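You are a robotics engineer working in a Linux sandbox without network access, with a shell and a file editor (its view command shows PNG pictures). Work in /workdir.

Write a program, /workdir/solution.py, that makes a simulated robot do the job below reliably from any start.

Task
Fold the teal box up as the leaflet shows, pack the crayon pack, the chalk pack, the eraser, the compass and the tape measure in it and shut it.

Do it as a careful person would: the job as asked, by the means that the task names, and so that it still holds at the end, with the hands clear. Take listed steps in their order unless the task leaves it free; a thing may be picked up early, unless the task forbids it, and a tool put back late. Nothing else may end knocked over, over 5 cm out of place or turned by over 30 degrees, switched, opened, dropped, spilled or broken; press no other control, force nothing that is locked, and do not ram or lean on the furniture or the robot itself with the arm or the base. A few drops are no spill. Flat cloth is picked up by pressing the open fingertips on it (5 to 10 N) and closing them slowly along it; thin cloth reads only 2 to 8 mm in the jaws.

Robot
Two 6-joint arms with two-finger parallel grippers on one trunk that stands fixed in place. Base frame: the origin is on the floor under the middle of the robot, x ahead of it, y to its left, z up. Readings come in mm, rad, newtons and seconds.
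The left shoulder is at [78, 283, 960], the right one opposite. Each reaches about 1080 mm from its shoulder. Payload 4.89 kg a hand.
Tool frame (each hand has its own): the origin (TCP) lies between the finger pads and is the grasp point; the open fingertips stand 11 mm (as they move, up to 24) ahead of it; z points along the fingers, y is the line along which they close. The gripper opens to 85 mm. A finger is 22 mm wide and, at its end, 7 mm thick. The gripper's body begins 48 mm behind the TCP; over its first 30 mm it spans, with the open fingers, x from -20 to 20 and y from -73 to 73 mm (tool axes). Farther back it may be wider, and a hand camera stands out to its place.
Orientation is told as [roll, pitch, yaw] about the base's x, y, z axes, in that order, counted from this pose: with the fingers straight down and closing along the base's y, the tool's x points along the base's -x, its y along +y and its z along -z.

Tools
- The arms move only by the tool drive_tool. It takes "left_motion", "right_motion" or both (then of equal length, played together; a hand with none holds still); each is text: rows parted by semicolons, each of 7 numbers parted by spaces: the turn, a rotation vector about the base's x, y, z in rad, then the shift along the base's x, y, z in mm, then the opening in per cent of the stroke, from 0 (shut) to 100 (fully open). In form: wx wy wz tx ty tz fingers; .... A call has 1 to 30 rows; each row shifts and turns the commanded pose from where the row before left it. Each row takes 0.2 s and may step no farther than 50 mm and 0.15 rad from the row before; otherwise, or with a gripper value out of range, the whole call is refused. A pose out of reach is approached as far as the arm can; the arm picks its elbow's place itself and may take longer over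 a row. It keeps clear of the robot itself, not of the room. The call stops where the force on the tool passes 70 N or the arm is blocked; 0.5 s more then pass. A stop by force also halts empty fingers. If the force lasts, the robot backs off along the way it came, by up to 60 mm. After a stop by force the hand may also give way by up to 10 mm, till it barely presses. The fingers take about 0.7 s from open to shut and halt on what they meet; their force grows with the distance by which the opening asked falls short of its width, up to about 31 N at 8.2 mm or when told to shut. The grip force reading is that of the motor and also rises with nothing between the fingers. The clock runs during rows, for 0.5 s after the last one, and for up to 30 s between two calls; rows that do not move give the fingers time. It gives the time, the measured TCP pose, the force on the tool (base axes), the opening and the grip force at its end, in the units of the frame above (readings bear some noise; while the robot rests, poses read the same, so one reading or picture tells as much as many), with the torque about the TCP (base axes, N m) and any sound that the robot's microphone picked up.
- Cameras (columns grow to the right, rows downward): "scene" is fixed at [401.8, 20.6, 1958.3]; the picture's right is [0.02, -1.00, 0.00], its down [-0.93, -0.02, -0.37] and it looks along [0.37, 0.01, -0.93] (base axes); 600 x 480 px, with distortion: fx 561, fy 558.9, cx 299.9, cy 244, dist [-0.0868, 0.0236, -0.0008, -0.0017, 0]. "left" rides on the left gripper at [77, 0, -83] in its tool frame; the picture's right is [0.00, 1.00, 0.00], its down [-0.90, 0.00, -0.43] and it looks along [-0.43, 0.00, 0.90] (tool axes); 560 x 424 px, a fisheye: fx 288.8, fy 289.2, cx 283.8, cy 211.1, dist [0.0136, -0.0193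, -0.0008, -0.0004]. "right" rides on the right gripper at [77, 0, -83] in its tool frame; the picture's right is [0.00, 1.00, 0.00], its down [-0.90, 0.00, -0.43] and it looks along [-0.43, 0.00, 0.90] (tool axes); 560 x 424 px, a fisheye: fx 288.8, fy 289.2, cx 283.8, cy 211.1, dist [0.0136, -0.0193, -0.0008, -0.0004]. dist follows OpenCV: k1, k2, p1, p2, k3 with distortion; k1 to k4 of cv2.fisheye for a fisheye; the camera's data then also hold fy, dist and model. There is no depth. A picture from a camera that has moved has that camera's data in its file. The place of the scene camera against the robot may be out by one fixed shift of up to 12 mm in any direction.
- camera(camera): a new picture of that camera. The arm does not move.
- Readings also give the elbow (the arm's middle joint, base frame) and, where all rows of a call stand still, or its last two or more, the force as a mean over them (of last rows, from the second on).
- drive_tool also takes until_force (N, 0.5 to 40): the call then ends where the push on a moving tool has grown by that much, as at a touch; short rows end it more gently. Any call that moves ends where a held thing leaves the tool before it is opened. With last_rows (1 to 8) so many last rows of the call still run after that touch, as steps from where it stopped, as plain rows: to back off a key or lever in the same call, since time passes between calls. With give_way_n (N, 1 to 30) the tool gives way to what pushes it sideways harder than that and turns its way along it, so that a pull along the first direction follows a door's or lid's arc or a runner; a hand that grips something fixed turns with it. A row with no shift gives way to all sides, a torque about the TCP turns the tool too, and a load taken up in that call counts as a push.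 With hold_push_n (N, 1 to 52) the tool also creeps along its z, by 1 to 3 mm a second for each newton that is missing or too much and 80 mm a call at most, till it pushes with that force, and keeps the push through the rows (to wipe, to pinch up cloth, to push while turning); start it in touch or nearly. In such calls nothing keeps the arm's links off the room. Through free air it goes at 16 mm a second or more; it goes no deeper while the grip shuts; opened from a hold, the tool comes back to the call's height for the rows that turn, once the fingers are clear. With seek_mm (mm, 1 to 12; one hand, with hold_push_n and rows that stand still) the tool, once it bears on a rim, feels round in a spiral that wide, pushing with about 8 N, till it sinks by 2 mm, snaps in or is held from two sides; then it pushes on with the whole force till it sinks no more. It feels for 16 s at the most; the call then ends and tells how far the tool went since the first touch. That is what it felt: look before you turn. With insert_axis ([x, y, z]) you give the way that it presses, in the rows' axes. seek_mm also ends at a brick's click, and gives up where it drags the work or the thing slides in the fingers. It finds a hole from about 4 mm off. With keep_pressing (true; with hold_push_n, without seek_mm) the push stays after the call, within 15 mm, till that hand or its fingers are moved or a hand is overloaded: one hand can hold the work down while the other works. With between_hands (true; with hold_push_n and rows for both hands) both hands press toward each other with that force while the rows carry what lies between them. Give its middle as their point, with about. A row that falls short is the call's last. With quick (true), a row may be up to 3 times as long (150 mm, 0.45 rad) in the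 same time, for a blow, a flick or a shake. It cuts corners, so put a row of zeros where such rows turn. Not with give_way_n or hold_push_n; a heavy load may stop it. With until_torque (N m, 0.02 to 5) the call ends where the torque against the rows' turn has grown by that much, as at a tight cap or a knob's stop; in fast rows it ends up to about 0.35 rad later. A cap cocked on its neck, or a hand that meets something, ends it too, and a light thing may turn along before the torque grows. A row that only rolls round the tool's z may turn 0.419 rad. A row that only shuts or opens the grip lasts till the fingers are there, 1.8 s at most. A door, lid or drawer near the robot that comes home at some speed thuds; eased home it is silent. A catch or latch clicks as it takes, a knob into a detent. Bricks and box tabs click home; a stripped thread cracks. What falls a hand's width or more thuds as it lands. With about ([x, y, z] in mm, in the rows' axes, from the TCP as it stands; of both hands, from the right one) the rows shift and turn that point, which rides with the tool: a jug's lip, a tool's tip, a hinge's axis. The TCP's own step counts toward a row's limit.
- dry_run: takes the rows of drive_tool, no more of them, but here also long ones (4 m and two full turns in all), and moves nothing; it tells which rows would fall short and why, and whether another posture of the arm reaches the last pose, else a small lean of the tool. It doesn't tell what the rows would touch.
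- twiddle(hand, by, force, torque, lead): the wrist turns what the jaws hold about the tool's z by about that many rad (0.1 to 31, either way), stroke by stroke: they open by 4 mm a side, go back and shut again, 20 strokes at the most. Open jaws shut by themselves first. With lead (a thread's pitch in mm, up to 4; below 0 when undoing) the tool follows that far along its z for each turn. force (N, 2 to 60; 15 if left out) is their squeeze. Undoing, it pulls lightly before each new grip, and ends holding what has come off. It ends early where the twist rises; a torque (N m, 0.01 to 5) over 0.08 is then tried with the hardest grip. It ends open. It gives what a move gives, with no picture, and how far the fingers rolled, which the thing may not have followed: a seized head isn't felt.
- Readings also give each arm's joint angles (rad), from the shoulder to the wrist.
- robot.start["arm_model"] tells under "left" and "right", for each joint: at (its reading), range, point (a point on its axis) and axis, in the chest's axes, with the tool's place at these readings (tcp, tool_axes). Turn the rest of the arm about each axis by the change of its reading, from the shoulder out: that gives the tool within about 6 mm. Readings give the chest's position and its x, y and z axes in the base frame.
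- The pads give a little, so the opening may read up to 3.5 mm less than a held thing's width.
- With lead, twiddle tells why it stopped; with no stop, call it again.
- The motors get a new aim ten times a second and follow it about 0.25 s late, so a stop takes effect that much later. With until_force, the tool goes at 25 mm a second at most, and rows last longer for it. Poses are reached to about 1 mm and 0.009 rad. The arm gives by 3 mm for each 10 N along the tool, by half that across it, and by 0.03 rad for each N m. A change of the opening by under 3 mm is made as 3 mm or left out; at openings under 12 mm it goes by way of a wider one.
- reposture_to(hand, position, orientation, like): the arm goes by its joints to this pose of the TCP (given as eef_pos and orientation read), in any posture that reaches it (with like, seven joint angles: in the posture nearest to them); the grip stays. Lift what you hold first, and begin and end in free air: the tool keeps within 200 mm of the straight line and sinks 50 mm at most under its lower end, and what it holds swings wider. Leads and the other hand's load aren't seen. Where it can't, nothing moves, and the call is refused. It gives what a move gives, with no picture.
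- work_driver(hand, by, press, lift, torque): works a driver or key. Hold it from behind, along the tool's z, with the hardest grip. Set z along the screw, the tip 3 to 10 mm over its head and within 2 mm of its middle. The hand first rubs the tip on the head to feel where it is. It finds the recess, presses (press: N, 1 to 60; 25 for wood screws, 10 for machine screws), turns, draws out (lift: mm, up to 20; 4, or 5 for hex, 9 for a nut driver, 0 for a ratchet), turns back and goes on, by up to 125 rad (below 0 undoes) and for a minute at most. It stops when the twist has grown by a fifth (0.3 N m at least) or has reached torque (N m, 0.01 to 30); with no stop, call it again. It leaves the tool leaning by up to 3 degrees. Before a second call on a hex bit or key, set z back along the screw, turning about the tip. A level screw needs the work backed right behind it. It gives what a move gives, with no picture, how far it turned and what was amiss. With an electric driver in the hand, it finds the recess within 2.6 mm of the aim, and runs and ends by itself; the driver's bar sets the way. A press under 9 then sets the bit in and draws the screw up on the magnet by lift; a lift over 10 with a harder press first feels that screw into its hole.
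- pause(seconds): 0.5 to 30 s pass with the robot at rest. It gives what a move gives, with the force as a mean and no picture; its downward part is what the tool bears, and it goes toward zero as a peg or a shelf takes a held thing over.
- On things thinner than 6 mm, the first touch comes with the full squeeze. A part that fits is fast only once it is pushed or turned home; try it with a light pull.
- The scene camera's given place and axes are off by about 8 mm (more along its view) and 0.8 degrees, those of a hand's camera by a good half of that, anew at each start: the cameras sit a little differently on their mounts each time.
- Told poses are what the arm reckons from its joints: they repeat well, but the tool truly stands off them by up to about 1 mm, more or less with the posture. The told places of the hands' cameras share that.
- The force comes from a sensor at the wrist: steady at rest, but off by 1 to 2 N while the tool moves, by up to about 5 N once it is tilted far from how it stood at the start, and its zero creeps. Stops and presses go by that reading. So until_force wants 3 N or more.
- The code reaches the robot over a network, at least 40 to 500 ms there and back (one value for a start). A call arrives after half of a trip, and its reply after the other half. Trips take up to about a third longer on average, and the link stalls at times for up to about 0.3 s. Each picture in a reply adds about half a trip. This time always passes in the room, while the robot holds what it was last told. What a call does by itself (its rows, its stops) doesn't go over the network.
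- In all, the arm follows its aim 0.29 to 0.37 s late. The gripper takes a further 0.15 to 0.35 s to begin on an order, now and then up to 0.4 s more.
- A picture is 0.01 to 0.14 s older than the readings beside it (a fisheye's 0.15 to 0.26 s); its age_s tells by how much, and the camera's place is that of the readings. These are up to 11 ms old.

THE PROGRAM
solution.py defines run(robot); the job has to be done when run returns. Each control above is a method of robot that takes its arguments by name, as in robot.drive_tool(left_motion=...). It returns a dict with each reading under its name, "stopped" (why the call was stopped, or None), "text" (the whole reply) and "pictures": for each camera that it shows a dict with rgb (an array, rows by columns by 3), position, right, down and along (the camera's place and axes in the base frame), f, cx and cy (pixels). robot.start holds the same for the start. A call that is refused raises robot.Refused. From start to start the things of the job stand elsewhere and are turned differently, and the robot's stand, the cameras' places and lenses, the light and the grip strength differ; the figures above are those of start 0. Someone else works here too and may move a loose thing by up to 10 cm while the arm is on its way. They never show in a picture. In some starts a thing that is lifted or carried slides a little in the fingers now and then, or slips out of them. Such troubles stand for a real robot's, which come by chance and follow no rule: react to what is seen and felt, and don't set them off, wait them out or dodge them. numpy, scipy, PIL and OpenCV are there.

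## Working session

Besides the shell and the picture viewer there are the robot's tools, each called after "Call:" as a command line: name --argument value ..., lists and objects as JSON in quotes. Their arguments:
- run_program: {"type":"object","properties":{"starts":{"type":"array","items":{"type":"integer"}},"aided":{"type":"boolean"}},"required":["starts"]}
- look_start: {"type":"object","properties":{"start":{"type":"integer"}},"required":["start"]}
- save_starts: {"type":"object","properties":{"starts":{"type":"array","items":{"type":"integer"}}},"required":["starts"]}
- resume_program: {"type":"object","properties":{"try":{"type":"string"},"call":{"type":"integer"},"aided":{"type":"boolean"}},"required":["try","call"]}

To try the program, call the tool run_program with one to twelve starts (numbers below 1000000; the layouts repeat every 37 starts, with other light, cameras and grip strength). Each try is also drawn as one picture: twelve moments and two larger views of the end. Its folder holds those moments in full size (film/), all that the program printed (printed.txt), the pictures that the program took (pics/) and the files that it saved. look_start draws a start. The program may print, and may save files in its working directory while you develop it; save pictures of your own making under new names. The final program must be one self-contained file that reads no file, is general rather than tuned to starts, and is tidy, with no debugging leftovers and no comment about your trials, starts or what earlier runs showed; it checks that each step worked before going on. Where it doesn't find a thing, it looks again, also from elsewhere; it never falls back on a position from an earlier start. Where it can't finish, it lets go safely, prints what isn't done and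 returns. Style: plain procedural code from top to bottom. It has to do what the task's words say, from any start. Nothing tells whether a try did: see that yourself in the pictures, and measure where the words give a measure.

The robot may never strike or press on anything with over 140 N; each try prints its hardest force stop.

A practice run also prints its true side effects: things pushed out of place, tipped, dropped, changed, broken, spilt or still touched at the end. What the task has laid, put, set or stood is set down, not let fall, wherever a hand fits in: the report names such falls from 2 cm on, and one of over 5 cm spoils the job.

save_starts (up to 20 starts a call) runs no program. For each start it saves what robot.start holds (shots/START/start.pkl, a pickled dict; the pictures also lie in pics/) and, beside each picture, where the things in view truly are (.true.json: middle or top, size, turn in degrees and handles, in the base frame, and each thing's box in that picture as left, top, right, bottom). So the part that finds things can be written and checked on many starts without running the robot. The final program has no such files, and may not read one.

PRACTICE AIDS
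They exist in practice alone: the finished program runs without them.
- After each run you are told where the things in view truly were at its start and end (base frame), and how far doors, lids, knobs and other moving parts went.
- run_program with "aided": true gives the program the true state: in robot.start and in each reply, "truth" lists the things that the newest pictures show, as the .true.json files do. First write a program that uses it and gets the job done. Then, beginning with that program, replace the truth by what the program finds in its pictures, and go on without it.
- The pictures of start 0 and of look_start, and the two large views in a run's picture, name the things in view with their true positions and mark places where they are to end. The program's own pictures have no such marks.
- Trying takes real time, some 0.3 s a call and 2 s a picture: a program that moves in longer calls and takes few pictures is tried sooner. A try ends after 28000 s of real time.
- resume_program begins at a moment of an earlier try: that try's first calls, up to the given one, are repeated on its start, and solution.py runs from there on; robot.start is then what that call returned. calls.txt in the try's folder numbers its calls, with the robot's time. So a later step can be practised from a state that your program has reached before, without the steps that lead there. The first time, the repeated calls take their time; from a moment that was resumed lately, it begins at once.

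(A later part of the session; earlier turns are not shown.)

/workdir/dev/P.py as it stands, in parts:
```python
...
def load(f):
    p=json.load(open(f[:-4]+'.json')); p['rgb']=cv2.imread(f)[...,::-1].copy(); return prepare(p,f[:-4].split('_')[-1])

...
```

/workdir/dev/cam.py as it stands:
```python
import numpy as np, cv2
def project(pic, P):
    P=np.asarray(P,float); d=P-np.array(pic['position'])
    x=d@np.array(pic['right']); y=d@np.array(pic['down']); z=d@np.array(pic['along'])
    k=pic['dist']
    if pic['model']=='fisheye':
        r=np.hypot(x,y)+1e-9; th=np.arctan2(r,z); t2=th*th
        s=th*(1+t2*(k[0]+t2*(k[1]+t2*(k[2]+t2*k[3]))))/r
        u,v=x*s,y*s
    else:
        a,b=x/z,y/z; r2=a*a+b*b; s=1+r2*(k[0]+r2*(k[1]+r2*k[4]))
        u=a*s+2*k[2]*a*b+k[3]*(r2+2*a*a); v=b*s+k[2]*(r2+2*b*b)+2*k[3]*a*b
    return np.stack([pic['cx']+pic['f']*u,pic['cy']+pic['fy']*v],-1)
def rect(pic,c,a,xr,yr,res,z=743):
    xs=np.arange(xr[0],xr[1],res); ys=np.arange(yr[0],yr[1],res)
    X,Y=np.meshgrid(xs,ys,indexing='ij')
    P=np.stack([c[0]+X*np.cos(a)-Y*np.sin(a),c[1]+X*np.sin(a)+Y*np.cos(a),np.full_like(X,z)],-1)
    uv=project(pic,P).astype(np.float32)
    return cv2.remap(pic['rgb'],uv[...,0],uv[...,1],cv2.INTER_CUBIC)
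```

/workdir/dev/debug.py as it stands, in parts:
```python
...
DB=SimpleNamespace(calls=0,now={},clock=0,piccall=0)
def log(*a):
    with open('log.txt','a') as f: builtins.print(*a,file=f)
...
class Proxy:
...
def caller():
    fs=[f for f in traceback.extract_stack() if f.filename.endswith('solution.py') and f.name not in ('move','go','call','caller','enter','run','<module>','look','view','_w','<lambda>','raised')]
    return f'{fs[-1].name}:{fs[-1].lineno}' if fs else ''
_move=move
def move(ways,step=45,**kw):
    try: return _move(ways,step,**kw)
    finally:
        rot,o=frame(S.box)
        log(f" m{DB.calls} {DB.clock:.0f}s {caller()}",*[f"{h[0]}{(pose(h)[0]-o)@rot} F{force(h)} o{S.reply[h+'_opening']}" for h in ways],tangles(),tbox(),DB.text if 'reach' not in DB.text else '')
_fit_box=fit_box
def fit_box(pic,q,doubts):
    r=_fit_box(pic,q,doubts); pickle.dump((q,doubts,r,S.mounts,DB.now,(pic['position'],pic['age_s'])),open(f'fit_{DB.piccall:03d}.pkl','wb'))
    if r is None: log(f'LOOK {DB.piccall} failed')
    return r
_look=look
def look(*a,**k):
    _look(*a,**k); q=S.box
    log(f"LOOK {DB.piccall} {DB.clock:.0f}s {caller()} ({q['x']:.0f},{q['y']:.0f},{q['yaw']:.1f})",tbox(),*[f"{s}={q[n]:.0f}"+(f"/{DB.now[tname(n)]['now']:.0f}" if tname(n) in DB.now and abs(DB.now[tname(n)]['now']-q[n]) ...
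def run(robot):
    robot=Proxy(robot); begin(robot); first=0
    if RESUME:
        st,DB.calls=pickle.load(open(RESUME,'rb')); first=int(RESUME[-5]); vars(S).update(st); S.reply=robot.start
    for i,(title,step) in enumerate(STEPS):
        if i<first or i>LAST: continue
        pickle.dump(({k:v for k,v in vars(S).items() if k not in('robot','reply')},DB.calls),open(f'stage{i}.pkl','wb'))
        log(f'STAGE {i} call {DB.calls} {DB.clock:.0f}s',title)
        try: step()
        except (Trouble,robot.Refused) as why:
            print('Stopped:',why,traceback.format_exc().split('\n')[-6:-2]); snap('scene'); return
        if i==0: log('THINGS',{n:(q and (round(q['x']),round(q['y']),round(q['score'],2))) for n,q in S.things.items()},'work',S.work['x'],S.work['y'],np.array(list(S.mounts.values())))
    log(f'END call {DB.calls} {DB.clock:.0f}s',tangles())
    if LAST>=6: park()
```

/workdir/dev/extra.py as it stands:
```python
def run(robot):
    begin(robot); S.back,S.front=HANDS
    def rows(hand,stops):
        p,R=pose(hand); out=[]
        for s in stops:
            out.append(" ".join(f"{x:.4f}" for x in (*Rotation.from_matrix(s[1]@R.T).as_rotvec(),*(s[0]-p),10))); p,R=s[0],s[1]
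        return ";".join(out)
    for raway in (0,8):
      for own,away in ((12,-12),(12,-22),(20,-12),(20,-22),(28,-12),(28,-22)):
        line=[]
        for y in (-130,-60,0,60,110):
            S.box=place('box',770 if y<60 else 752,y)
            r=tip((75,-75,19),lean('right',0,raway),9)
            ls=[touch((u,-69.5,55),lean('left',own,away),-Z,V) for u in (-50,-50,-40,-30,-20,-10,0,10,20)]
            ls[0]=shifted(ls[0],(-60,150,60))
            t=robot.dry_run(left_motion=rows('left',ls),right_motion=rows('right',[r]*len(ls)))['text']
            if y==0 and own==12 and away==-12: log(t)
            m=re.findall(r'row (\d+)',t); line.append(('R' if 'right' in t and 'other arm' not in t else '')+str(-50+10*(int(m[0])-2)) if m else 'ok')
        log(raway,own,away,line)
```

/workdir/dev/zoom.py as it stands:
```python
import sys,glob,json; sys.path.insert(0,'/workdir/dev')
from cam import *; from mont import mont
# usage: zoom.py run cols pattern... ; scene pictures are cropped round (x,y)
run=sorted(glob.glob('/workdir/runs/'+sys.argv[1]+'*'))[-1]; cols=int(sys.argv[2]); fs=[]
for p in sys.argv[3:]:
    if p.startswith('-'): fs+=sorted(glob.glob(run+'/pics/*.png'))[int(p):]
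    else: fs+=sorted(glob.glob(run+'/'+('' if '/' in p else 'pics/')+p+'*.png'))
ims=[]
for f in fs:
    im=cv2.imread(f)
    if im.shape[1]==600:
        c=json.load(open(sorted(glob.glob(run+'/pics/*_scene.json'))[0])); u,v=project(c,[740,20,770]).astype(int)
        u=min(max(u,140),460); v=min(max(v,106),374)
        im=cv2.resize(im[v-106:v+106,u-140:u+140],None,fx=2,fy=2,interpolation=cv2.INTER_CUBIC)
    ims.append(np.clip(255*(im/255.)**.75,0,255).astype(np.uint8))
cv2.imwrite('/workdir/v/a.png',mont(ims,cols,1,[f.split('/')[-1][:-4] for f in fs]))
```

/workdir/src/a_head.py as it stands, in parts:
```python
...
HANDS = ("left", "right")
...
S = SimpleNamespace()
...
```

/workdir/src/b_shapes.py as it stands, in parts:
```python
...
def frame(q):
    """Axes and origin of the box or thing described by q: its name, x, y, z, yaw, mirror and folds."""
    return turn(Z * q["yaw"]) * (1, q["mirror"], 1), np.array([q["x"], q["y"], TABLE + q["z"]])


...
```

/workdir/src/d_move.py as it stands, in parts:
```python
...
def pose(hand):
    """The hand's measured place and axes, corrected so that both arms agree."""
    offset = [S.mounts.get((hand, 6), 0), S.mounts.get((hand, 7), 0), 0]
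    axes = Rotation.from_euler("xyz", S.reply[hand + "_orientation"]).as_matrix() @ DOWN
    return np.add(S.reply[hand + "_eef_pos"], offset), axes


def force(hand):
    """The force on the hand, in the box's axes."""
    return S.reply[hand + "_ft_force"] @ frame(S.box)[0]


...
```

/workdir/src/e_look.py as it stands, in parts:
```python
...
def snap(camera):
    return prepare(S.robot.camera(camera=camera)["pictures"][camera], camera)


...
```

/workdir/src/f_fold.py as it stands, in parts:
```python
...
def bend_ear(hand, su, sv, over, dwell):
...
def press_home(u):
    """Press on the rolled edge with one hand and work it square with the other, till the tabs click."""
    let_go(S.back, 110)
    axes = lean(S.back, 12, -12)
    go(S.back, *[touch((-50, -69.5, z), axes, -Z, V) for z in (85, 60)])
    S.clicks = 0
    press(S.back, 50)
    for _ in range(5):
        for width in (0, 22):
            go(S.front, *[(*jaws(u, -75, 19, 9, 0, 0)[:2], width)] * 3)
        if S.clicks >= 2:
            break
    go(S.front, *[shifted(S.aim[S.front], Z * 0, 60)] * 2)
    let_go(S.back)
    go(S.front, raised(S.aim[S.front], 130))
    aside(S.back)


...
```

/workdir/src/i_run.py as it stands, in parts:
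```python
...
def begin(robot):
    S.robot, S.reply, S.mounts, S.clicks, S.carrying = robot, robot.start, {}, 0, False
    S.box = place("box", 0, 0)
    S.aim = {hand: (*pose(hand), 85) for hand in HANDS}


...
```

Call:
run_program --starts '[3]'

```text
start 3: the program ran to its end; ended at 17 s after 60 calls; force stops 0; side effects: none; picture: runs/048_start3/film.png
truly, at the start (base frame, mm): teal box middle [812.0, -67.0, 741.0], turned 0.0 degrees; crayon pack middle [844.0, 332.0, 749.0], turned 158.0 degrees; teal box inside top [812.0, -66.0, 743.0], turned 0.0 degrees; chalk pack middle [738.0, 352.0, 750.0], turned -94.0 degrees; eraser middle [911.0, -321.0, 748.0], turned -29.0 degrees; compass middle [814.0, -328.0, 748.0], turned 69.0 degrees; tape measure middle [950.0, -482.0, 749.0], turned -7.0 degrees; teal box left lid wing middle [698.0, 132.0, 741.0], turned to 0.0 degrees (shut 90.0, open 0.0); teal box left back ear middle [687.0, 33.0, 741.0], turned to 0.0 degrees (shut 90.0, open 0.0); teal box left front ear middle [686.0, -169.0, 741.0], turned to -0.0 degrees (shut 90.0, open 0.0); teal box inner wall middle [811.0, -223.0, 741.0], turned to -0.0 degrees (shut 90.0, open 0.0); teal box wall top middle [811.0, -196.0, 741.0], turned to -0.0 degrees (shut 90.0, open 0.0); teal box left side middle [686.0, -67.0, 741.0], turned to 0.0 degrees (shut 90.0, open 0.0); teal box front wall middle [811.0, -168.0, 741.0], turned to -0.0 degrees (shut 90.0, open 0.0); teal box lid middle [813.0, 129.0, 741.0], turned to 0.0 degrees (shut 90.0, open 0.0); teal box lid flap middle [813.0, 220.0, 741.0], turned to 0.0 degrees (shut 90.0, open 0.0)
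truly, at the end (base frame, mm): teal box middle [812.0, -67.0, 741.0], turned 0.0 degrees; crayon pack middle [844.0, 332.0, 749.0], turned 158.0 degrees; teal box inside top [812.0, -66.0, 743.0], turned 0.0 degrees; chalk pack middle [738.0, 352.0, 750.0], turned -94.0 degrees; eraser middle [911.0, -321.0, 748.0], turned -29.0 degrees; compass middle [814.0, -328.0, 748.0], turned 69.0 degrees; tape measure middle [950.0, -482.0, 749.0], turned -7.0 degrees; teal box left lid wing middle [698.0, 132.0, 741.0], turned to 0.0 degrees (shut 90.0, open 0.0); teal box left back ear middle [687.0, 33.0, 741.0], turned to 0.0 degrees (shut 90.0, open 0.0); teal box left front ear middle [686.0, -169.0, 741.0], turned to -0.0 degrees (shut 90.0, open 0.0); teal box inner wall middle [811.0, -223.0, 741.0], turned to -0.0 degrees (shut 90.0, open 0.0); teal box wall top middle [811.0, -196.0, 741.0], turned to -0.0 degrees (shut 90.0, open 0.0); teal box left side middle [686.0, -67.0, 741.0], turned to 0.0 degrees (shut 90.0, open 0.0); teal box front wall middle [811.0, -168.0, 741.0], turned to -0.0 degrees (shut 90.0, open 0.0); teal box lid middle [813.0, 129.0, 741.0], turned to 0.0 degrees (shut 90.0, open 0.0); teal box lid flap middle [813.0, 220.0, 741.0], turned to 0.0 degrees (shut 90.0, open 0.0)
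truly, parts that move: teal box left lid wing turns from 90 (shut) to 0 (open) degrees: 0 at the start, 0 to 0 on the way, 0 at the end; teal box left back ear turns from 90 (shut) to 0 (open) degrees: 0 at the start, 0 to 0 on the way, 0 at the end; teal box left front ear turns from 90 (shut) to 0 (open) degrees: -0 at the start, -0 to -0 on the way, -0 at the end; teal box inner wall turns from 90 (shut) to 0 (open) degrees: -0 at the start, -0 to -0 on the way, -0 at the end; teal box wall top turns from 90 (shut) to 0 (open) degrees: -0 at the start, -0 to -0 on the way, -0 at the end; teal box left side turns from 90 (shut) to 0 (open) degrees: 0 at the start, 0 to 0 on the way, 0 at the end; teal box front wall turns from 90 (shut) to 0 (open) degrees: -0 at the start, -0 to -0 on the way, -0 at the end; teal box lid turns from 90 (shut) to 0 (open) degrees: 0 at the start, 0 to 0 on the way, 0 at the end
```

```bash
cd /workdir; cat runs/048*/log.txt | cut -c1-700
```

```text
left hand would fall short: row 7, 8, 9 (row 7: the arm would meet the other arm; short by 11.0 mm and 0.0 rad; another posture of the arm reaches the last pose)
0 12 -12 ['-50', '-30', '0', '20', 'ok']
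0 12 -22 ['-10', '20', 'ok', 'ok', 'ok']
0 20 -12 ['ok', 'ok', 'ok', 'ok', 'ok']
0 20 -22 ['ok', 'ok', 'ok', 'ok', 'ok']
0 28 -12 ['ok', 'ok', 'ok', 'ok', 'ok']
0 28 -22 ['ok', 'ok', 'ok', 'ok', 'ok']
every row is in reach
8 12 -12 ['-10', '20', 'ok', 'ok', 'ok']
8 12 -22 ['ok', 'ok', 'ok', 'ok', 'ok']
8 20 -12 ['ok', 'ok', 'ok', 'ok', 'ok']
8 20 -22 ['ok', 'ok', 'ok', 'ok', 'ok']
8 28 -12 ['ok', 'ok', 'ok', 'ok', 'ok']
8 28 -22 ['ok', 'ok', 'ok', 'ok', 'ok']
```

```bash
cd /workdir; rm dev/extra.py; sed -i 's/axes = lean(S.back, 12, -12)/axes = lean(S.back, 19, -14)/' src/f_fold.py; dev/b 4
```

```text
(no output)
```

Call:
run_program --starts '[20,31,17,1]' --aided true

```text
start 20: the program ran to its end; ended at 339 s after 131 calls; force stops 0; side effects: none; picture: runs/049_start20/film.png
truly, at the start (base frame, mm): teal box middle [773.0, 2.0, 741.0], turned 6.0 degrees; crayon pack middle [793.0, 480.0, 749.0], turned -132.0 degrees; teal box inside top [773.0, 4.0, 743.0], turned 6.0 degrees; chalk pack middle [739.0, 342.0, 750.0], turned 17.0 degrees; eraser middle [844.0, -263.0, 748.0], turned 102.0 degrees; compass middle [914.0, -237.0, 748.0], turned -104.0 degrees; tape measure middle [891.0, -418.0, 749.0], turned 46.0 degrees; teal box left lid wing middle [637.0, 188.0, 741.0], turned to 0.0 degrees (shut 90.0, open 0.0); teal box left front ear middle [659.0, -113.0, 741.0], turned to -0.0 degrees (shut 90.0, open 0.0); teal box left back ear middle [637.0, 89.0, 741.0], turned to 0.0 degrees (shut 90.0, open 0.0); teal box inner wall middle [789.0, -152.0, 741.0], turned to -0.0 degrees (shut 90.0, open 0.0); teal box left side middle [648.0, -11.0, 741.0], turned to 0.0 degrees (shut 90.0, open 0.0); teal box lid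 middle [752.0, 198.0, 741.0], turned to 0.0 degrees (shut 90.0, open 0.0); teal box wall top middle [787.0, -125.0, 741.0], turned to -0.0 degrees (shut 90.0, open 0.0); teal box lid flap middle [742.0, 288.0, 741.0], turned to 0.0 degrees (shut 90.0, open 0.0); teal box back wall middle [762.0, 103.0, 741.0], turned to -0.0 degrees (shut 90.0, open 0.0)
truly, at the end (base frame, mm): teal box middle [762.0, -2.0, 742.0], turned 7.0 degrees; crayon pack middle [793.0, 480.0, 749.0], turned -132.0 degrees; teal box inside top [762.0, 0.0, 743.0], turned 7.0 degrees; chalk pack middle [739.0, 342.0, 750.0], turned 17.0 degrees; eraser middle [844.0, -263.0, 748.0], turned 102.0 degrees; compass middle [914.0, -237.0, 748.0], turned -104.0 degrees; tape measure middle [891.0, -418.0, 749.0], turned 46.0 degrees; teal box inner wall middle [773.0, -87.0, 799.0], turned to 35.2 degrees (shut 90.0, open 0.0); teal box wall top middle [775.0, -107.0, 782.0], turned to 57.4 degrees (shut 90.0, open 0.0); teal box left front ear middle [700.0, -84.0, 765.0], turned to 89.6 degrees (shut 90.0, open 0.0); teal box front wall middle [773.0, -93.0, 760.0], turned to 50.4 degrees (shut 90.0, open 0.0); teal box right front ear middle [844.0, -66.0, 766.0], turned to 88.2 degrees (shut 90.0, open 0.0); teal box left side middle [662.0, -14.0, 766.0], turned to 90.7 degrees (shut 90.0, open 0.0); teal box lid flap middle [726.0, 283.0, 742.0], turned to 0.0 degrees (shut 90.0, open 0.0); teal box right side middle [863.0, 11.0, 766.0], turned to 88.2 degrees (shut 90.0, open 0.0); teal box left back ear middle [679.0, 63.0, 765.0], turned to 86.1 degrees (shut 90.0, open 0.0)
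truly, parts that move: teal box left lid wing turns from 90 (shut) to 0 (open) degrees: 0 at the start, 0 to 0 on the way, 0 at the end; teal box left front ear turns from 90 (shut) to 0 (open) degrees: -0 at the start, -59.1 to 155 on the way, 89.6 at the end; teal box left back ear turns from 90 (shut) to 0 (open) degrees: 0 at the start, -59.1 to 151.1 on the way, 86.1 at the end; teal box inner wall turns from 90 (shut) to 0 (open) degrees: -0 at the start, -0 to 63.1 on the way, 35.2 at the end; teal box left side turns from 90 (shut) to 0 (open) degrees: 0 at the start, 0 to 154.7 on the way, 90.7 at the end; teal box lid turns from 90 (shut) to 0 (open) degrees: 0 at the start, -0.3 to 0.1 on the way, -0.3 at the end; teal box wall top turns from 90 (shut) to 0 (open) degrees: -0 at the start, -0 to 97.5 on the way, 57.4 at the end; teal box lid flap turns from 90 (shut) to 0 (open) degrees: 0 at the start, 0 to 0 on the way, 0 at the end
Stopped: the tabs are not in their slots ['    try: step()', '         ~~~~^^', '  File "solution.py", line 813, in fold_front', '    raise Trouble("the tabs are not in their slots")']

start 31: the program ran to its end; ended at 384 s after 122 calls; force stops 0; side effects: none; picture: runs/049_start31/film.png
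truly, at the start (base frame, mm): teal box middle [784.0, 133.0, 741.0], turned 21.0 degrees; crayon pack middle [873.0, 493.0, 749.0], turned -110.0 degrees; teal box inside top [783.0, 135.0, 743.0], turned 21.0 degrees; chalk pack middle [741.0, 526.0, 750.0], turned 52.0 degrees; eraser middle [785.0, -148.0, 748.0], turned -107.0 degrees; compass middle [898.0, -88.0, 748.0], turned 174.0 degrees; tape measure middle [836.0, -254.0, 749.0], turned -61.0 degrees; teal box left lid wing middle [604.0, 277.0, 741.0], turned to 0.0 degrees (shut 90.0, open 0.0); teal box lid flap middle [679.0, 401.0, 741.0], turned to 0.0 degrees (shut 90.0, open 0.0); teal box lid middle [713.0, 316.0, 741.0], turned to 0.0 degrees (shut 90.0, open 0.0); teal box left back ear middle [631.0, 181.0, 741.0], turned to 0.0 degrees (shut 90.0, open 0.0); teal box left front ear middle [704.0, -8.0, 741.0], turned to -0.0 degrees (shut 90.0, open 0.0); teal box back wall middle [747.0, 227.0, 741.0], turned to -0.0 degrees (shut 90.0, open 0.0); teal box right lid wing middle [819.0, 361.0, 741.0], turned to 0.0 degrees (shut 90.0, open 0.0); teal box left side middle [667.0, 88.0, 741.0], turned to 0.0 degrees (shut 90.0, open 0.0); teal box right back ear middle [864.0, 272.0, 741.0], turned to 0.0 degrees (shut 90.0, open 0.0)
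truly, at the end (base frame, mm): teal box middle [721.0, 65.0, 742.0], turned 7.0 degrees; crayon pack middle [873.0, 493.0, 749.0], turned -110.0 degrees; teal box inside top [721.0, 66.0, 744.0], turned 7.0 degrees; chalk pack middle [741.0, 526.0, 750.0], turned 52.0 degrees; eraser middle [785.0, -148.0, 748.0], turned -107.0 degrees; compass middle [898.0, -88.0, 748.0], turned 174.0 degrees; tape measure middle [836.0, -254.0, 749.0], turned -61.0 degrees; teal box inner wall middle [733.0, -23.0, 798.0], turned to 76.7 degrees (shut 90.0, open 0.0); teal box wall top middle [735.0, -42.0, 782.0], turned to 21.1 degrees (shut 90.0, open 0.0); teal box front wall middle [733.0, -26.0, 760.0], turned to 51.8 degrees (shut 90.0, open 0.0); teal box left front ear middle [659.0, -19.0, 766.0], turned to 87.2 degrees (shut 90.0, open 0.0); teal box left side middle [621.0, 52.0, 766.0], turned to 89.8 degrees (shut 90.0, open 0.0); teal box lid flap middle [685.0, 350.0, 742.0], turned to 0.4 degrees (shut 90.0, open 0.0); teal box right side middle [823.0, 77.0, 766.0], turned to 88.8 degrees (shut 90.0, open 0.0); teal box left back ear middle [638.0, 128.0, 767.0], turned to 90.2 degrees (shut 90.0, open 0.0); teal box right back ear middle [787.0, 147.0, 767.0], turned to 88.2 degrees (shut 90.0, open 0.0)
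truly, parts that move: teal box left lid wing turns from 90 (shut) to 0 (open) degrees: 0 at the start, 0 to 0.5 on the way, 0.5 at the end; teal box lid flap turns from 90 (shut) to 0 (open) degrees: 0 at the start, 0 to 0.4 on the way, 0.4 at the end; teal box lid turns from 90 (shut) to 0 (open) degrees: 0 at the start, -0.1 to 0.6 on the way, -0.1 at the end; teal box left back ear turns from 90 (shut) to 0 (open) degrees: 0 at the start, -58.4 to 154.5 on the way, 90.2 at the end; teal box left front ear turns from 90 (shut) to 0 (open) degrees: -0 at the start, -58.4 to 152 on the way, 87.2 at the end; teal box back wall turns from 90 (shut) to 0 (open) degrees: -0 at the start, -1.7 to 0.2 on the way, -1.7 at the end; teal box right lid wing turns from 90 (shut) to 0 (open) degrees: 0 at the start, 0 to 0.6 on the way, 0.5 at the end; teal box left side turns from 90 (shut) to 0 (open) degrees: 0 at the start, 0 to 154.5 on the way, 89.8 at the end
Stopped: the tabs are not in their slots ['    try: step()', '         ~~~~^^', '  File "solution.py", line 813, in fold_front', '    raise Trouble("the tabs are not in their slots")']

start 17: the program ran to its end; ended at 141 s after 56 calls; force stops 1, the hardest at 70 N; side effects: kit box is still touched; kit box right front ear is still touched; picture: runs/049_start17/film.png
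truly, at the start (base frame, mm): teal box middle [825.0, -159.0, 741.0], turned 18.0 degrees; crayon pack middle [790.0, 380.0, 749.0], turned -155.0 degrees; teal box inside top [824.0, -158.0, 743.0], turned 18.0 degrees; chalk pack middle [837.0, 260.0, 750.0], turned -77.0 degrees; eraser middle [700.0, -374.0, 748.0], turned 106.0 degrees; compass middle [921.0, -453.0, 748.0], turned 88.0 degrees; tape measure middle [954.0, -344.0, 749.0], turned 161.0 degrees; teal box lid flap middle [735.0, 114.0, 741.0], turned to 0.0 degrees (shut 90.0, open 0.0); teal box left lid wing middle [653.0, -6.0, 741.0], turned to 0.0 degrees (shut 90.0, open 0.0); teal box lid middle [763.0, 27.0, 741.0], turned to 0.0 degrees (shut 90.0, open 0.0); teal box left front ear middle [737.0, -296.0, 741.0], turned to -0.0 degrees (shut 90.0, open 0.0); teal box left side middle [705.0, -198.0, 741.0], turned to 0.0 degrees (shut 90.0, open 0.0); teal box left back ear middle [674.0, -103.0, 741.0], turned to 0.0 degrees (shut 90.0, open 0.0); teal box right lid wing middle [872.0, 66.0, 741.0], turned to 0.0 degrees (shut 90.0, open 0.0); teal box back wall middle [793.0, -64.0, 741.0], turned to -0.0 degrees (shut 90.0, open 0.0)
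truly, at the end (base frame, mm): teal box middle [772.0, -115.0, 741.0], turned 0.0 degrees; crayon pack middle [790.0, 380.0, 749.0], turned -155.0 degrees; teal box inside top [772.0, -113.0, 743.0], turned 0.0 degrees; chalk pack middle [837.0, 260.0, 750.0], turned -77.0 degrees; eraser middle [700.0, -374.0, 748.0], turned 106.0 degrees; compass middle [921.0, -453.0, 748.0], turned 88.0 degrees; tape measure middle [954.0, -344.0, 749.0], turned 161.0 degrees; teal box right front ear middle [849.0, -202.0, 767.0], turned to 63.0 degrees (shut 90.0, open 0.0); teal box back wall middle [773.0, -14.0, 741.0], turned to 0.0 degrees (shut 90.0, open 0.0); teal box front wall middle [772.0, -215.0, 742.0], turned to 0.0 degrees (shut 90.0, open 0.0); teal box wall top middle [772.0, -243.0, 742.0], turned to 1.0 degrees (shut 90.0, open 0.0); teal box left side middle [672.0, -114.0, 766.0], turned to 92.2 degrees (shut 90.0, open 0.0); teal box inner wall middle [771.0, -270.0, 742.0], turned to 0.0 degrees (shut 90.0, open 0.0); teal box right side middle [875.0, -115.0, 766.0], turned to 86.6 degrees (shut 90.0, open 0.0); teal box left back ear middle [658.0, -18.0, 766.0], turned to -33.3 degrees (shut 90.0, open 0.0); teal box right back ear middle [884.0, -17.0, 765.0], turned to -18.5 degrees (shut 90.0, open 0.0)
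truly, parts that move: teal box lid flap turns from 90 (shut) to 0 (open) degrees: 0 at the start, 0 to 0 on the way, -0 at the end; teal box left lid wing turns from 90 (shut) to 0 (open) degrees: 0 at the start, 0 to 0 on the way, 0 at the end; teal box lid turns from 90 (shut) to 0 (open) degrees: 0 at the start, -0.2 to 0 on the way, -0.2 at the end; teal box left front ear turns from 90 (shut) to 0 (open) degrees: -0 at the start, -61.3 to 0.2 on the way, -33.3 at the end; teal box left side turns from 90 (shut) to 0 (open) degrees: 0 at the start, 0 to 155.4 on the way, 92.2 at the end; teal box left back ear turns from 90 (shut) to 0 (open) degrees: 0 at the start, -61.3 to 0.5 on the way, -33.3 at the end; teal box right lid wing turns from 90 (shut) to 0 (open) degrees: 0 at the start, 0 to 0 on the way, 0 at the end; teal box back wall turns from 90 (shut) to 0 (open) degrees: -0 at the start, -0 to 0.3 on the way, 0 at the end
Stopped: stopped in row 22 (left hand): the force on the tool passed its limit at 70 N (the readings are from after the stop); the commanded pose is now the measured one ['    try: return _move(ways,step,**kw)', '                ~~~~~^^^^^^^^^^^^^^^^', '  File "solution.py", line 352, in move', '    raise Trouble(stopped)']

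start 1: the program ran to its end; ended at 308 s after 123 calls; force stops 0; side effects: none; picture: runs/049_start1/film.png
truly, at the start (base frame, mm): teal box middle [757.0, 161.0, 741.0], turned 167.0 degrees; crayon pack middle [825.0, 525.0, 749.0], turned -99.0 degrees; teal box inside top [756.0, 159.0, 743.0], turned 167.0 degrees; chalk pack middle [751.0, 432.0, 750.0], turned 9.0 degrees; eraser middle [909.0, -176.0, 748.0], turned -11.0 degrees; compass middle [835.0, -229.0, 748.0], turned -98.0 degrees; tape measure middle [680.0, -302.0, 749.0], turned -136.0 degrees; teal box right front ear middle [658.0, 290.0, 741.0], turned to -0.0 degrees (shut 90.0, open 0.0); teal box right side middle [634.0, 190.0, 741.0], turned to 0.0 degrees (shut 90.0, open 0.0); teal box front wall middle [780.0, 259.0, 741.0], turned to -0.0 degrees (shut 90.0, open 0.0); teal box right back ear middle [611.0, 92.0, 741.0], turned to 0.0 degrees (shut 90.0, open 0.0); teal box wall top middle [786.0, 286.0, 741.0], turned to -0.0 degrees (shut 90.0, open 0.0); teal box inner wall middle [792.0, 312.0, 741.0], turned to 0.0 degrees (shut 90.0, open 0.0); teal box back wall middle [733.0, 63.0, 741.0], turned to -0.0 degrees (shut 90.0, open 0.0); teal box lid flap middle [690.0, -119.0, 741.0], turned to 0.0 degrees (shut 90.0, open 0.0); teal box right lid wing middle [598.0, -6.0, 741.0], turned to 0.0 degrees (shut 90.0, open 0.0)
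truly, at the end (base frame, mm): teal box middle [764.0, 131.0, 742.0], turned -179.0 degrees; crayon pack middle [825.0, 525.0, 749.0], turned -99.0 degrees; teal box inside top [764.0, 129.0, 743.0], turned -179.0 degrees; chalk pack middle [751.0, 432.0, 750.0], turned 9.0 degrees; eraser middle [909.0, -176.0, 748.0], turned -11.0 degrees; compass middle [835.0, -229.0, 748.0], turned -98.0 degrees; tape measure middle [680.0, -302.0, 749.0], turned -136.0 degrees; teal box inner wall middle [763.0, 213.0, 790.0], turned to 76.5 degrees (shut 90.0, open 0.0); teal box wall top middle [762.0, 237.0, 783.0], turned to 41.2 degrees (shut 90.0, open 0.0); teal box right front ear middle [690.0, 204.0, 766.0], turned to 87.2 degrees (shut 90.0, open 0.0); teal box front wall middle [762.0, 222.0, 761.0], turned to 52.2 degrees (shut 90.0, open 0.0); teal box left front ear middle [835.0, 206.0, 766.0], turned to 87.0 degrees (shut 90.0, open 0.0); teal box right side middle [662.0, 129.0, 766.0], turned to 89.8 degrees (shut 90.0, open 0.0); teal box lid flap middle [767.0, -157.0, 741.0], turned to -0.0 degrees (shut 90.0, open 0.0); teal box left side middle [865.0, 132.0, 766.0], turned to 89.5 degrees (shut 90.0, open 0.0); teal box right back ear middle [690.0, 55.0, 766.0], turned to 86.4 degrees (shut 90.0, open 0.0)
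truly, parts that move: teal box right front ear turns from 90 (shut) to 0 (open) degrees: -0 at the start, -59.8 to 147.3 on the way, 87.2 at the end; teal box right side turns from 90 (shut) to 0 (open) degrees: 0 at the start, 0 to 154.9 on the way, 89.8 at the end; teal box front wall turns from 90 (shut) to 0 (open) degrees: -0 at the start, -0.1 to 90.5 on the way, 52.2 at the end; teal box right back ear turns from 90 (shut) to 0 (open) degrees: 0 at the start, -59.8 to 151.3 on the way, 86.4 at the end; teal box wall top turns from 90 (shut) to 0 (open) degrees: -0 at the start, -0 to 71.9 on the way, 41.2 at the end; teal box inner wall turns from 90 (shut) to 0 (open) degrees: 0 at the start, 0 to 134.4 on the way, 76.5 at the end; teal box back wall turns from 90 (shut) to 0 (open) degrees: -0 at the start, -0 to 0.3 on the way, -0 at the end; teal box lid flap turns from 90 (shut) to 0 (open) degrees: 0 at the start, 0 to 0 on the way, -0 at the end
Stopped: the tabs are not in their slots ['    try: step()', '         ~~~~^^', '  File "solution.py", line 813, in fold_front', '    raise Trouble("the tabs are not in their slots")']
```

```bash
cd /workdir; for s in 20 31 17 1; do echo == $s; dev/l 049_start$s/ | grep -v "^ m" | cut -c1-170; done
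```

```text
== 20
== 31
== 17
== 1sed: can't read /workdir/runs/049_start20/stage2.pkl/log.txt: Not a directory
sed: can't read /workdir/runs/049_start31/stage2.pkl/log.txt: Not a directory
sed: can't read /workdir/runs/049_start17/stage1.pkl/log.txt: Not a directory
sed: can't read /workdir/runs/049_start1/stage2.pkl/log.txt: Not a directory
```

```bash
cd /workdir; cat > dev/l <<'E'
#!/bin/bash
# l RUN START [from-pattern] [width] : log without noise
f=/workdir/runs/$1_start$2/log.txt
sed -n "/${3:-STAGE}/,\$p" $f | sed -e 's/  */ /g; s/\[ /[/g; s/ \]/]/g; s/ o0.0//g; s/\([0-9]\)\.[0-9]\([] ]\)/\1\2/g; s/\([0-9]\)\.\([] ]\)/\1\2/g' | cut -c1-${4:-170}
E
for s in 20 31 17 1; do echo == $s; dev/l 049 $s | grep -v "^ m" | grep -v THINGS; done
```

```text
== 20
STAGE 0 call 0 0s finding the box and sliding it into reach
LOOK 24 53s square_up:609 (769,-31,-0.2) d(-0.7,1.9,0.2)
STAGE 1 call 24 53s folding the sides and ears
LOOK 28 60s pin:623 (769,-31,-0.3) d(-0.9,1.9,0.3)
LOOK 35 73s fold:674 (769,-31,-0.3) d(-0.5,2.1,0.3) Fs=21
LOOK 40 95s fold:680 (770,-31,-0.4) d(-0.8,1.1,0.4) Fs=87 Ffe=-15 Fbe=-14
LOOK 47 109s fold:674 (774,-31,-0.0) d(-0.8,2.0,0.0) Fs=87 Ns=20 Ffe=-15 Fbe=-14
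LOOK 52 131s fold:680 (774,-31,0.0) d(-0.8,1.8,-0.0) Fs=87 Ns=92 Ffe=-15 Nfe=-36/-32 Fbe=-14 Nbe=-32
LOOK 60 failed
LOOK 60 159s fold_ears:718 (759,4,7.6) d(0.1,2.1,0.4) Fs=88 Ns=84 Ffe=47 Nfe=67 Fbe=-14 Nbe=-32
LOOK 68 195s fold_ears:718 (760,3,7.7) d(-0.6,2.6,0.3) Fs=82 Ns=82 Ffe=90 Nfe=93/91 Fbe=-14 Nbe=-31
LOOK 75 212s pin:623 (758,2,7.5) d(-0.9,1.4,-0.5) Fs=81 Ns=82 Ffe=89 Nfe=93/91 Fbe=-14 Nbe=-32
LOOK 83 238s fold_ears:718 (758,2,7.5) d(-0.1,2.5,-0.5) Fs=81 Ns=86 Ffe=89 Nfe=93/91 Fbe=85 Nbe=85
LOOK 90 254s pin:623 (759,1,7.4) d(-0.7,1.8,-0.4) Fs=82 Ns=86 Ffe=89 Nfe=92/91 Fbe=83/85 Nbe=84/86
STAGE 2 call 90 254s rolling the front wall over
LOOK 94 265s true_sides:752 (759,1,7.4) d(-1.0,2.2,-0.4) Fs=88 Ns=91 Ffe=89 Nfe=93/91 Fbe=82/85 Nbe=83/86
LOOK 103 281s raise_front_wall:767 (760,4,7.4) d(-1.2,2.1,-0.4) Fs=87 Ns=91 Ffe=90/88 Nfe=93/91 Fbe=82/85 Nbe=83/86 in=14
LOOK 130 338s fold_front:811 (762,-2,7.2) d(-0.1,1.8,-0.2) Fs=87 Ns=92 Ffe=89 Nfe=89 Fbe=83 Nbe=83/86 fw=84/50 top=91/57 in=89/35
PRINT Stopped: the tabs are not in their slots [' try: step()', ' ~~~~^^', ' File "solution.py", line 813, in fold_front', ' raise Trouble("the tabs are not in their slot
== 31
STAGE 0 call 0 0s finding the box and sliding it into reach
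LOOK 24 58s square_up:609 (752,109,0.1) d(-0.1,1.7,-0.1)
STAGE 1 call 24 58s folding the sides and ears
LOOK 28 66s pin:623 (753,110,0.2) d(0.2,1.3,-0.2)
LOOK 35 79s fold:674 (753,110,0.4) d(-0.1,1.7,-0.4) Fs=20/22
LOOK 40 102s fold:680 (753,110,0.4) d(-0.2,1.7,-0.4) Fs=88 Ffe=-19 Fbe=-18
LOOK 47 117s fold:674 (757,110,-0.0) d(0.0,1.7,0.0) Fs=88 Ns=19 Ffe=-19 Fbe=-18
LOOK 52 140s fold:680 (757,110,-0.0) d(-0.1,1.8,0.0) Fs=88 Ns=93 Ffe=-19 Nfe=-32 Fbe=-18 Nbe=-16/-32
LOOK 60 failed
LOOK 60 168s fold_ears:718 (738,73,-7.7) d(0.1,1.8,-0.3) Fs=88 Ns=93/92 Ffe=-19 Nfe=-32 Fbe=46 Nbe=-17/-14
LOOK 68 205s fold_ears:718 (739,74,-7.8) d(0.0,2.0,-0.2) Fs=83 Ns=85 Ffe=-19 Nfe=-31 Fbe=89 Nbe=88/91
LOOK 75 222s pin:623 (738,74,-7.9) d(-0.0,1.8,-0.1) Fs=82 Ns=85 Ffe=-19 Nfe=-32 Fbe=88 Nbe=88/91
LOOK 83 249s fold_ears:718 (738,75,-8.0) d(0.3,2.2,-0.0) Fs=82 Ns=86 Ffe=86 Nfe=88 Fbe=88 Nbe=88/91
STAGE 2 call 83 249s rolling the front wall over
LOOK 87 264s true_sides:752 (738,75,-8.0) d(0.3,2.3,-0.0) Fs=89 Ns=90 Ffe=86 Nfe=87 Fbe=88 Nbe=88/91
LOOK 96 281s raise_front_wall:767 (740,78,-7.9) d(0.6,2.3,-0.1) Fs=89 Ns=90 Ffe=87 Nfe=88 Fbe=88 Nbe=88/91 in=12
LOOK 121 failed
LOOK 121 381s fold_front:811 (720,65,7.0) d(1.0,1.0,-0.0) Fs=88 Ns=90 Ffe=90/86 Nfe=94/87 Fbe=87 Nbe=88/90 fw=30/52 top=91/21 in=89/77
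PRINT Stopped: the tabs are not in their slots [' try: step()', ' ~~~~^^', ' File "solution.py", line 813, in fold_front', ' raise Trouble("the tabs are not in their slot
== 17
STAGE 0 call 0 0s finding the box and sliding it into reach
LOOK 24 54s square_up:609 (771,-117,0.1) d(-0.6,1.8,-0.1)
STAGE 1 call 24 54s folding the sides and ears
LOOK 28 62s pin:623 (772,-117,0.0) d(-1.5,1.9,-0.0)
LOOK 36 75s fold:674 (771,-118,-0.2) d(-1.0,1.6,0.2) Fs=21/23
LOOK 41 97s fold:680 (771,-118,-0.2) d(-0.6,2.1,0.2) Fs=89 Ffe=-19 Fbe=-18
LOOK 49 112s fold:674 (776,-117,0.3) d(-1.3,1.4,-0.3) Fs=88 Ns=26 Ffe=-19 Fbe=-18
LOOK 54 134s fold:680 (776,-118,0.3) d(-1.2,1.6,-0.3) Fs=88 Ns=93 Ffe=-20 Nfe=-36/-33 Fbe=-18 Nbe=-33
 !! bend_ear:703 stops so far: 1, the hardest at 70 N stopped in row 22 (left hand): the force on the tool passed its limit at 70 N (the readings are from after the st
PRINT Stopped: stopped in row 22 (left hand): the force on the tool passed its limit at 70 N (the readings are from after the stop); the commanded pose is now the measure
== 1
STAGE 0 call 0 0s finding the box and sliding it into reach
LOOK 24 54s square_up:609 (757,126,-0.2) d(-1.2,1.6,0.2)
STAGE 1 call 24 54s folding the sides and ears
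LOOK 28 61s pin:623 (757,126,-0.1) d(-0.3,1.6,0.1)
LOOK 35 74s fold:674 (758,126,0.0) d(-0.5,1.1,-0.0) Fs=22
LOOK 40 97s fold:680 (758,126,0.0) d(0.1,1.3,-0.0) Fs=88 Ffe=-21 Fbe=-19
LOOK 47 110s fold:674 (762,126,-0.3) d(-0.8,1.4,0.3) Fs=88 Ns=20 Ffe=-21 Fbe=-20
LOOK 52 133s fold:680 (762,126,-0.3) d(-0.6,1.3,0.3) Fs=88 Ns=93 Ffe=-21 Nfe=-36/-32 Fbe=-20 Nbe=-32
LOOK 60 160s fold_ears:718 (759,123,0.5) d(-0.5,1.0,-0.5) Fs=82 Ns=86 Ffe=87 Nfe=85 Fbe=-19 Nbe=-32
LOOK 67 177s pin:623 (759,123,0.4) d(-0.9,1.4,-0.4) Fs=81 Ns=86 Ffe=88 Nfe=86/84 Fbe=-20 Nbe=-32
LOOK 75 203s fold_ears:718 (759,124,0.4) d(-0.3,1.7,-0.4) Fs=82 Ns=86 Ffe=88/87 Nfe=86/84 Fbe=85 Nbe=85
LOOK 82 218s pin:623 (759,124,0.5) d(0.6,1.8,-0.5) Fs=82 Ns=86 Ffe=87 Nfe=85 Fbe=83/85 Nbe=85
STAGE 2 call 82 218s rolling the front wall over
LOOK 86 231s true_sides:752 (761,124,0.6) d(-0.8,2.0,-0.6) Fs=89 Ns=90 Ffe=87 Nfe=84 Fbe=83/85 Nbe=84/86
LOOK 95 247s raise_front_wall:767 (762,122,0.6) d(-0.6,1.8,0.4) Fs=89 Ns=90 Ffe=88 Nfe=85 Fbe=83/85 Nbe=84/86 in=15
LOOK 122 307s fold_front:811 (763,131,0.8) d(0.7,1.7,0.2) Fs=88 Ns=91 Ffe=89/87 Nfe=89/87 Fbe=83 Nbe=84/86 fw=83/52 top=91/41 in=89/76
PRINT Stopped: the tabs are not in their slots [' try: step()', ' ~~~~^^', ' File "solution.py", line 813, in fold_front', ' raise Trouble("the tabs are not in their slot
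```

```bash
cd /workdir; python3 - <<'E'
p='dev/debug.py'; s=open(p).read()
s=s.replace('''_move=move
def move(ways,step=45,**kw):
    try: return _move(ways,step,**kw)
    finally:
        rot,o=frame(S.box)
        log(f" m{DB.calls} {DB.clock:.0f}s {caller()}",*[f"{h[0]}{(pose(h)[0]-o)@rot} F{force(h)} o{S.reply[h+'_opening']}" for h in ways],''','''_move=move; TRACE=(); PICS=()
def move(ways,step=45,**kw):
    n=len(next(iter(ways.values()))); traced=caller().split(':')[0] in TRACE
    if traced and n>1 and not kw:
        for i in range(n):
            if i and all(np.allclose(w[i][0],w[i-1][0]) and np.allclose(w[i][1],w[i-1][1]) and w[i][2]==w[i-1][2] for w in ways.values()): continue
            r=move({h:w[i:i+1] for h,w in ways.items()},step)
            if r: return r
        return
    try: return _move(ways,step,**kw)
    finally:
        rot,o=frame(S.box)
        if traced:
            for c in PICS: S.robot.camera(camera=c)
        log(f" m{DB.calls} {DB.clock:.0f}s {caller()}",*[f"{h[0]}{(pose(h)[0]-o)@rot} F{force(h)} o{S.reply[h+'_opening']}" for h in ways],*[f"{h[0]}F{force(h)}" for h in HANDS if traced and h not in ways],''')
s=s.replace('''    r=_fit_box(pic,q,doubts);''','''    r=_fit_box(pic,q,doubts);''')
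s=s.replace('''    _look(*a,**k); q=S.box
''','''    _look(*a,**k); q=S.box; pickle.dump(({k:v for k,v in vars(S).items() if k not in('robot','reply')},DB.calls),open(f'look{DB.calls}.pkl','wb'))
''')
s=s.replace('''def run(robot):
    robot=Proxy(robot)''','''def restore(robot,path):
    robot=Proxy(robot); begin(robot); st,DB.calls=pickle.load(open('/workdir/runs/'+path,'rb')); vars(S).update(st); S.reply=robot.start
def run(robot):
    robot=Proxy(robot)''')
open(p,'w').write(s)
E
cat > dev/extra.py <<'E'
TRACE=('bend_ear',)
def run(robot):
    restore(robot,'049_start17/stage1.pkl'); S.box=pickle.load(open('/workdir/runs/049_start17/fit_054.pkl','rb'))[2]
    S.aim={h:(*pose(h),0) for h in HANDS}
    try: bend_ear(S.front,1,-1,157,0)
    except Trouble: pass
    snap('left'); snap('right'); snap('scene')
E
dev/b 4
```

```text
(no output)
```

Call:
resume_program --try "049_start17" --call 54 --aided true

```text
start 17: the program ran to its end; ended at 158 s after 27 calls; force stops 0; side effects: kit box is still touched; picture: runs/050_start17/film.png
truly, at the start (base frame, mm): teal box middle [825.0, -159.0, 741.0], turned 18.0 degrees; crayon pack middle [790.0, 380.0, 749.0], turned -155.0 degrees; teal box inside top [824.0, -158.0, 743.0], turned 18.0 degrees; chalk pack middle [837.0, 260.0, 750.0], turned -77.0 degrees; eraser middle [700.0, -374.0, 748.0], turned 106.0 degrees; compass middle [921.0, -453.0, 748.0], turned 88.0 degrees; tape measure middle [954.0, -344.0, 749.0], turned 161.0 degrees; teal box lid flap middle [735.0, 114.0, 741.0], turned to 0.0 degrees (shut 90.0, open 0.0); teal box left lid wing middle [653.0, -6.0, 741.0], turned to 0.0 degrees (shut 90.0, open 0.0); teal box lid middle [763.0, 27.0, 741.0],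 turned to 0.0 degrees (shut 90.0, open 0.0); teal box left front ear middle [737.0, -296.0, 741.0], turned to -0.0 degrees (shut 90.0, open 0.0); teal box left side middle [705.0, -198.0, 741.0], turned to 0.0 degrees (shut 90.0, open 0.0); teal box left back ear middle [674.0, -103.0, 741.0], turned to 0.0 degrees (shut 90.0, open 0.0); teal box right lid wing middle [872.0, 66.0, 741.0], turned to 0.0 degrees (shut 90.0, open 0.0); teal box back wall middle [793.0, -64.0, 741.0], turned to -0.0 degrees (shut 90.0, open 0.0)
truly, at the end (base frame, mm): teal box middle [772.0, -115.0, 741.0], turned -1.0 degrees; crayon pack middle [790.0, 380.0, 749.0], turned -155.0 degrees; teal box inside top [772.0, -114.0, 743.0], turned -1.0 degrees; chalk pack middle [837.0, 260.0, 750.0], turned -77.0 degrees; eraser middle [700.0, -374.0, 748.0], turned 106.0 degrees; compass middle [921.0, -453.0, 748.0], turned 88.0 degrees; tape measure middle [954.0, -344.0, 749.0], turned 161.0 degrees; teal box back wall middle [773.0, -15.0, 742.0], turned to 0.3 degrees (shut 90.0, open 0.0); teal box right front ear middle [848.0, -194.0, 770.0], turned to 82.1 degrees (shut 90.0, open 0.0); teal box left side middle [671.0, -114.0, 766.0], turned to 92.2 degrees (shut 90.0, open 0.0); teal box right side middle [877.0, -117.0, 765.0], turned to 79.7 degrees (shut 90.0, open 0.0); teal box left back ear middle [657.0, -18.0, 766.0], turned to -33.3 degrees (shut 90.0, open 0.0); teal box front wall middle [771.0, -216.0, 741.0], turned to -0.0 degrees (shut 90.0, open 0.0); teal box wall top middle [770.0, -244.0, 742.0], turned to 1.0 degrees (shut 90.0, open 0.0); teal box inner wall middle [770.0, -270.0, 742.0], turned to 0.0 degrees (shut 90.0, open 0.0); teal box right back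 ear middle [887.0, -18.0, 763.0], turned to -18.5 degrees (shut 90.0, open 0.0)
truly, parts that move: teal box lid flap turns from 90 (shut) to 0 (open) degrees: 0 at the start, 0 to 0 on the way, -0 at the end; teal box left lid wing turns from 90 (shut) to 0 (open) degrees: 0 at the start, 0 to 0 on the way, 0 at the end; teal box lid turns from 90 (shut) to 0 (open) degrees: 0 at the start, -0.2 to 0 on the way, -0.2 at the end; teal box left front ear turns from 90 (shut) to 0 (open) degrees: -0 at the start, -61.3 to 0.2 on the way, -33.3 at the end; teal box left side turns from 90 (shut) to 0 (open) degrees: 0 at the start, 0 to 155.4 on the way, 92.2 at the end; teal box left back ear turns from 90 (shut) to 0 (open) degrees: 0 at the start, -61.3 to 0.5 on the way, -33.3 at the end; teal box right lid wing turns from 90 (shut) to 0 (open) degrees: 0 at the start, 0 to 0 on the way, 0 at the end; teal box back wall turns from 90 (shut) to 0 (open) degrees: -0 at the start, -0 to 1.5 on the way, 0.3 at the end
```

```bash
cd /workdir; dev/l 050 17 " m" 150; python3 dev/zoom.py 050 3 -3
```

```text
 m25 135s bend_ear:703 r[-17 -65 238] F[0 -0 -0] lF[2 2 44] Fs=88 Ns=92 Nfe=-33 Fbe=-18 Nbe=-33 d(-1.2,1.6,-0.3) 
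 m26 137s bend_ear:703 r[138 -92 109] F[1 -0 -0] lF[2 2 44] Fs=88 Ns=92 Ffe=-18 Nfe=-33 Fbe=-18 Nbe=-33 d(-1.2,1.6,-0.3) 
 m27 138s bend_ear:703 r[138 -92 50] F[0 -0 -0] lF[1 2 45] Fs=88 Ns=92 Ffe=-18 Fbe=-18 Nbe=-33 d(-1.2,1.6,-0.3) 
 m28 139s bend_ear:703 r[130 -108 49] F[-0 -0 -0] lF[2 3 44] Fs=88 Ns=92 Ffe=-18 Fbe=-18 Nbe=-33 d(-1.2,1.6,-0.3) 
 m29 140s bend_ear:703 r[122 -114 49] F[0 -0 -0] lF[2 2 44] Fs=88 Ns=92 Ffe=-9 Fbe=-18 Nbe=-33 d(-1.2,1.6,-0.3) 
 m30 141s bend_ear:703 r[112 -119 49] F[0 -0 0] lF[2 2 44] Fs=89 Ns=92 Ffe=2 Fbe=-18 Nbe=-33 d(-1.2,1.6,-0.3) 
 m31 142s bend_ear:703 r[103 -122 49] F[0 -1 -0] lF[2 2 44] Fs=90 Ns=92 Ffe=13 Fbe=-18 Nbe=-33 d(-1.2,1.6,-0.3) 
 m32 143s bend_ear:703 r[93 -122 49] F[1 -0 -0] lF[2 2 44] Fs=93 Ns=92 Ffe=22 Fbe=-18 Nbe=-33 d(-1.2,1.6,-0.3) 
 m33 144s bend_ear:703 r[86 -121 49] F[9 -2 -1] lF[1 2 45] Fs=95 Ns=92 Ffe=28 Fbe=-18 Nbe=-33 top=1 d(-1.2,1.6,-0.3) 
 m34 145s bend_ear:703 r[78 -118 53] F[17 -6 3] lF[-2 5 47] Fs=96 Ns=92 Ffe=36 Fbe=-18 Nbe=-33 fw=-2 top=2 bw=1 d(-2.2,1.6,-0.3) 
 m35 146s bend_ear:703 r[72 -115 55] F[20 -17 5] lF[-3 6 46] Fs=98 Ns=92 Ffe=42 Fbe=-18 Nbe=-33 fw=-5 top=4 bw=1 d(-3.2,2.6,-0.3) 
 m36 147s bend_ear:703 r[66 -108 57] F[24 -24 6] lF[-14 17 50] Fs=96 Ns=92 Ffe=52 Fbe=-18 Nbe=-33 fw=-5 top=5 bw=2 d(-5.2,4.6,-1.3) 
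 m37 148s bend_ear:703 r[55 -85 49] F[0 -1 -0] lF[-7 10 43] Fs=92 Ns=92 Ffe=92 Fbe=-18 Nbe=-33 top=1 d(-5.2,4.6,-1.3) 
 m38 148s bend_ear:703 r[54 -78 50] F[0 -1 0] lF[-8 11 43] Fs=91 Ns=92 Ffe=106 Fbe=-18 Nbe=-33 top=1 d(-5.2,4.6,-1.3) 
 m39 149s bend_ear:703 r[54 -69 50] F[0 -1 -0] lF[-8 11 43] Fs=91 Ns=92 Ffe=119 Fbe=-18 Nbe=-33 top=1 d(-5.2,4.6,-1.3) 
 m40 150s bend_ear:703 r[56 -60 50] F[-0 -1 -0] lF[-8 11 43] Fs=88 Ns=92 Ffe=130 Fbe=-18 Nbe=-33 top=1 d(-5.2,3.6,-1.3) 
 m41 151s bend_ear:703 r[61 -52 50] F[-0 -1 -0] lF[-6 9 43] Fs=85 Ns=92 Ffe=142 Fbe=-18 Nbe=-33 top=1 d(-4.2,3.6,-1.3) 
 m42 152s bend_ear:703 r[68 -44 50] F[0 -1 -0] lF[-6 9 43] Fs=81 Ns=92 Ffe=155 Fbe=-18 Nbe=-33 top=1 d(-4.2,3.6,-1.3) 
 m43 153s bend_ear:705 r[68 -45 50] F[-0 -0 -0] lF[-6 9 43] Fs=80 Ns=92 Ffe=154 Fbe=-18 Nbe=-33 top=1 d(-4.2,3.6,-1.3) 
 m44 154s bend_ear:705 r[57 -59 50] F[-0 -0 -1] lF[-6 10 43] Fs=80 Ns=92 Ffe=128 Fbe=-18 Nbe=-33 top=1 d(-4.2,3.6,-1.3) 
 m45 155s bend_ear:705 r[54 -75 50] F[0 -1 -0] lF[-6 10 43] Fs=80 Ns=92 Ffe=107 Fbe=-18 Nbe=-33 top=1 d(-4.2,3.6,-1.3) 
 m46 156s bend_ear:705 r[56 -90 50] F[-0 -1 0] lF[-6 10 43] Fs=80 Ns=92 Ffe=86 Fbe=-18 Nbe=-33 top=1 d(-4.2,3.6,-1.3) 
 m47 157s bend_ear:705 r[66 -109 50] F[-0 -0 -0] lF[-7 10 43] Fs=80 Ns=92 Ffe=82 Fbe=-18 Nbe=-33 top=1 d(-4.2,3.6,-1.3) 
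 m48 158s bend_ear:705 r[67 -109 110] F[-0 -0 -0] lF[-6 9 42] Fs=80 Ns=92 Ffe=82 Fbe=-18 Nbe=-33 top=1 d(-4.2,3.6,-1.3) 
```

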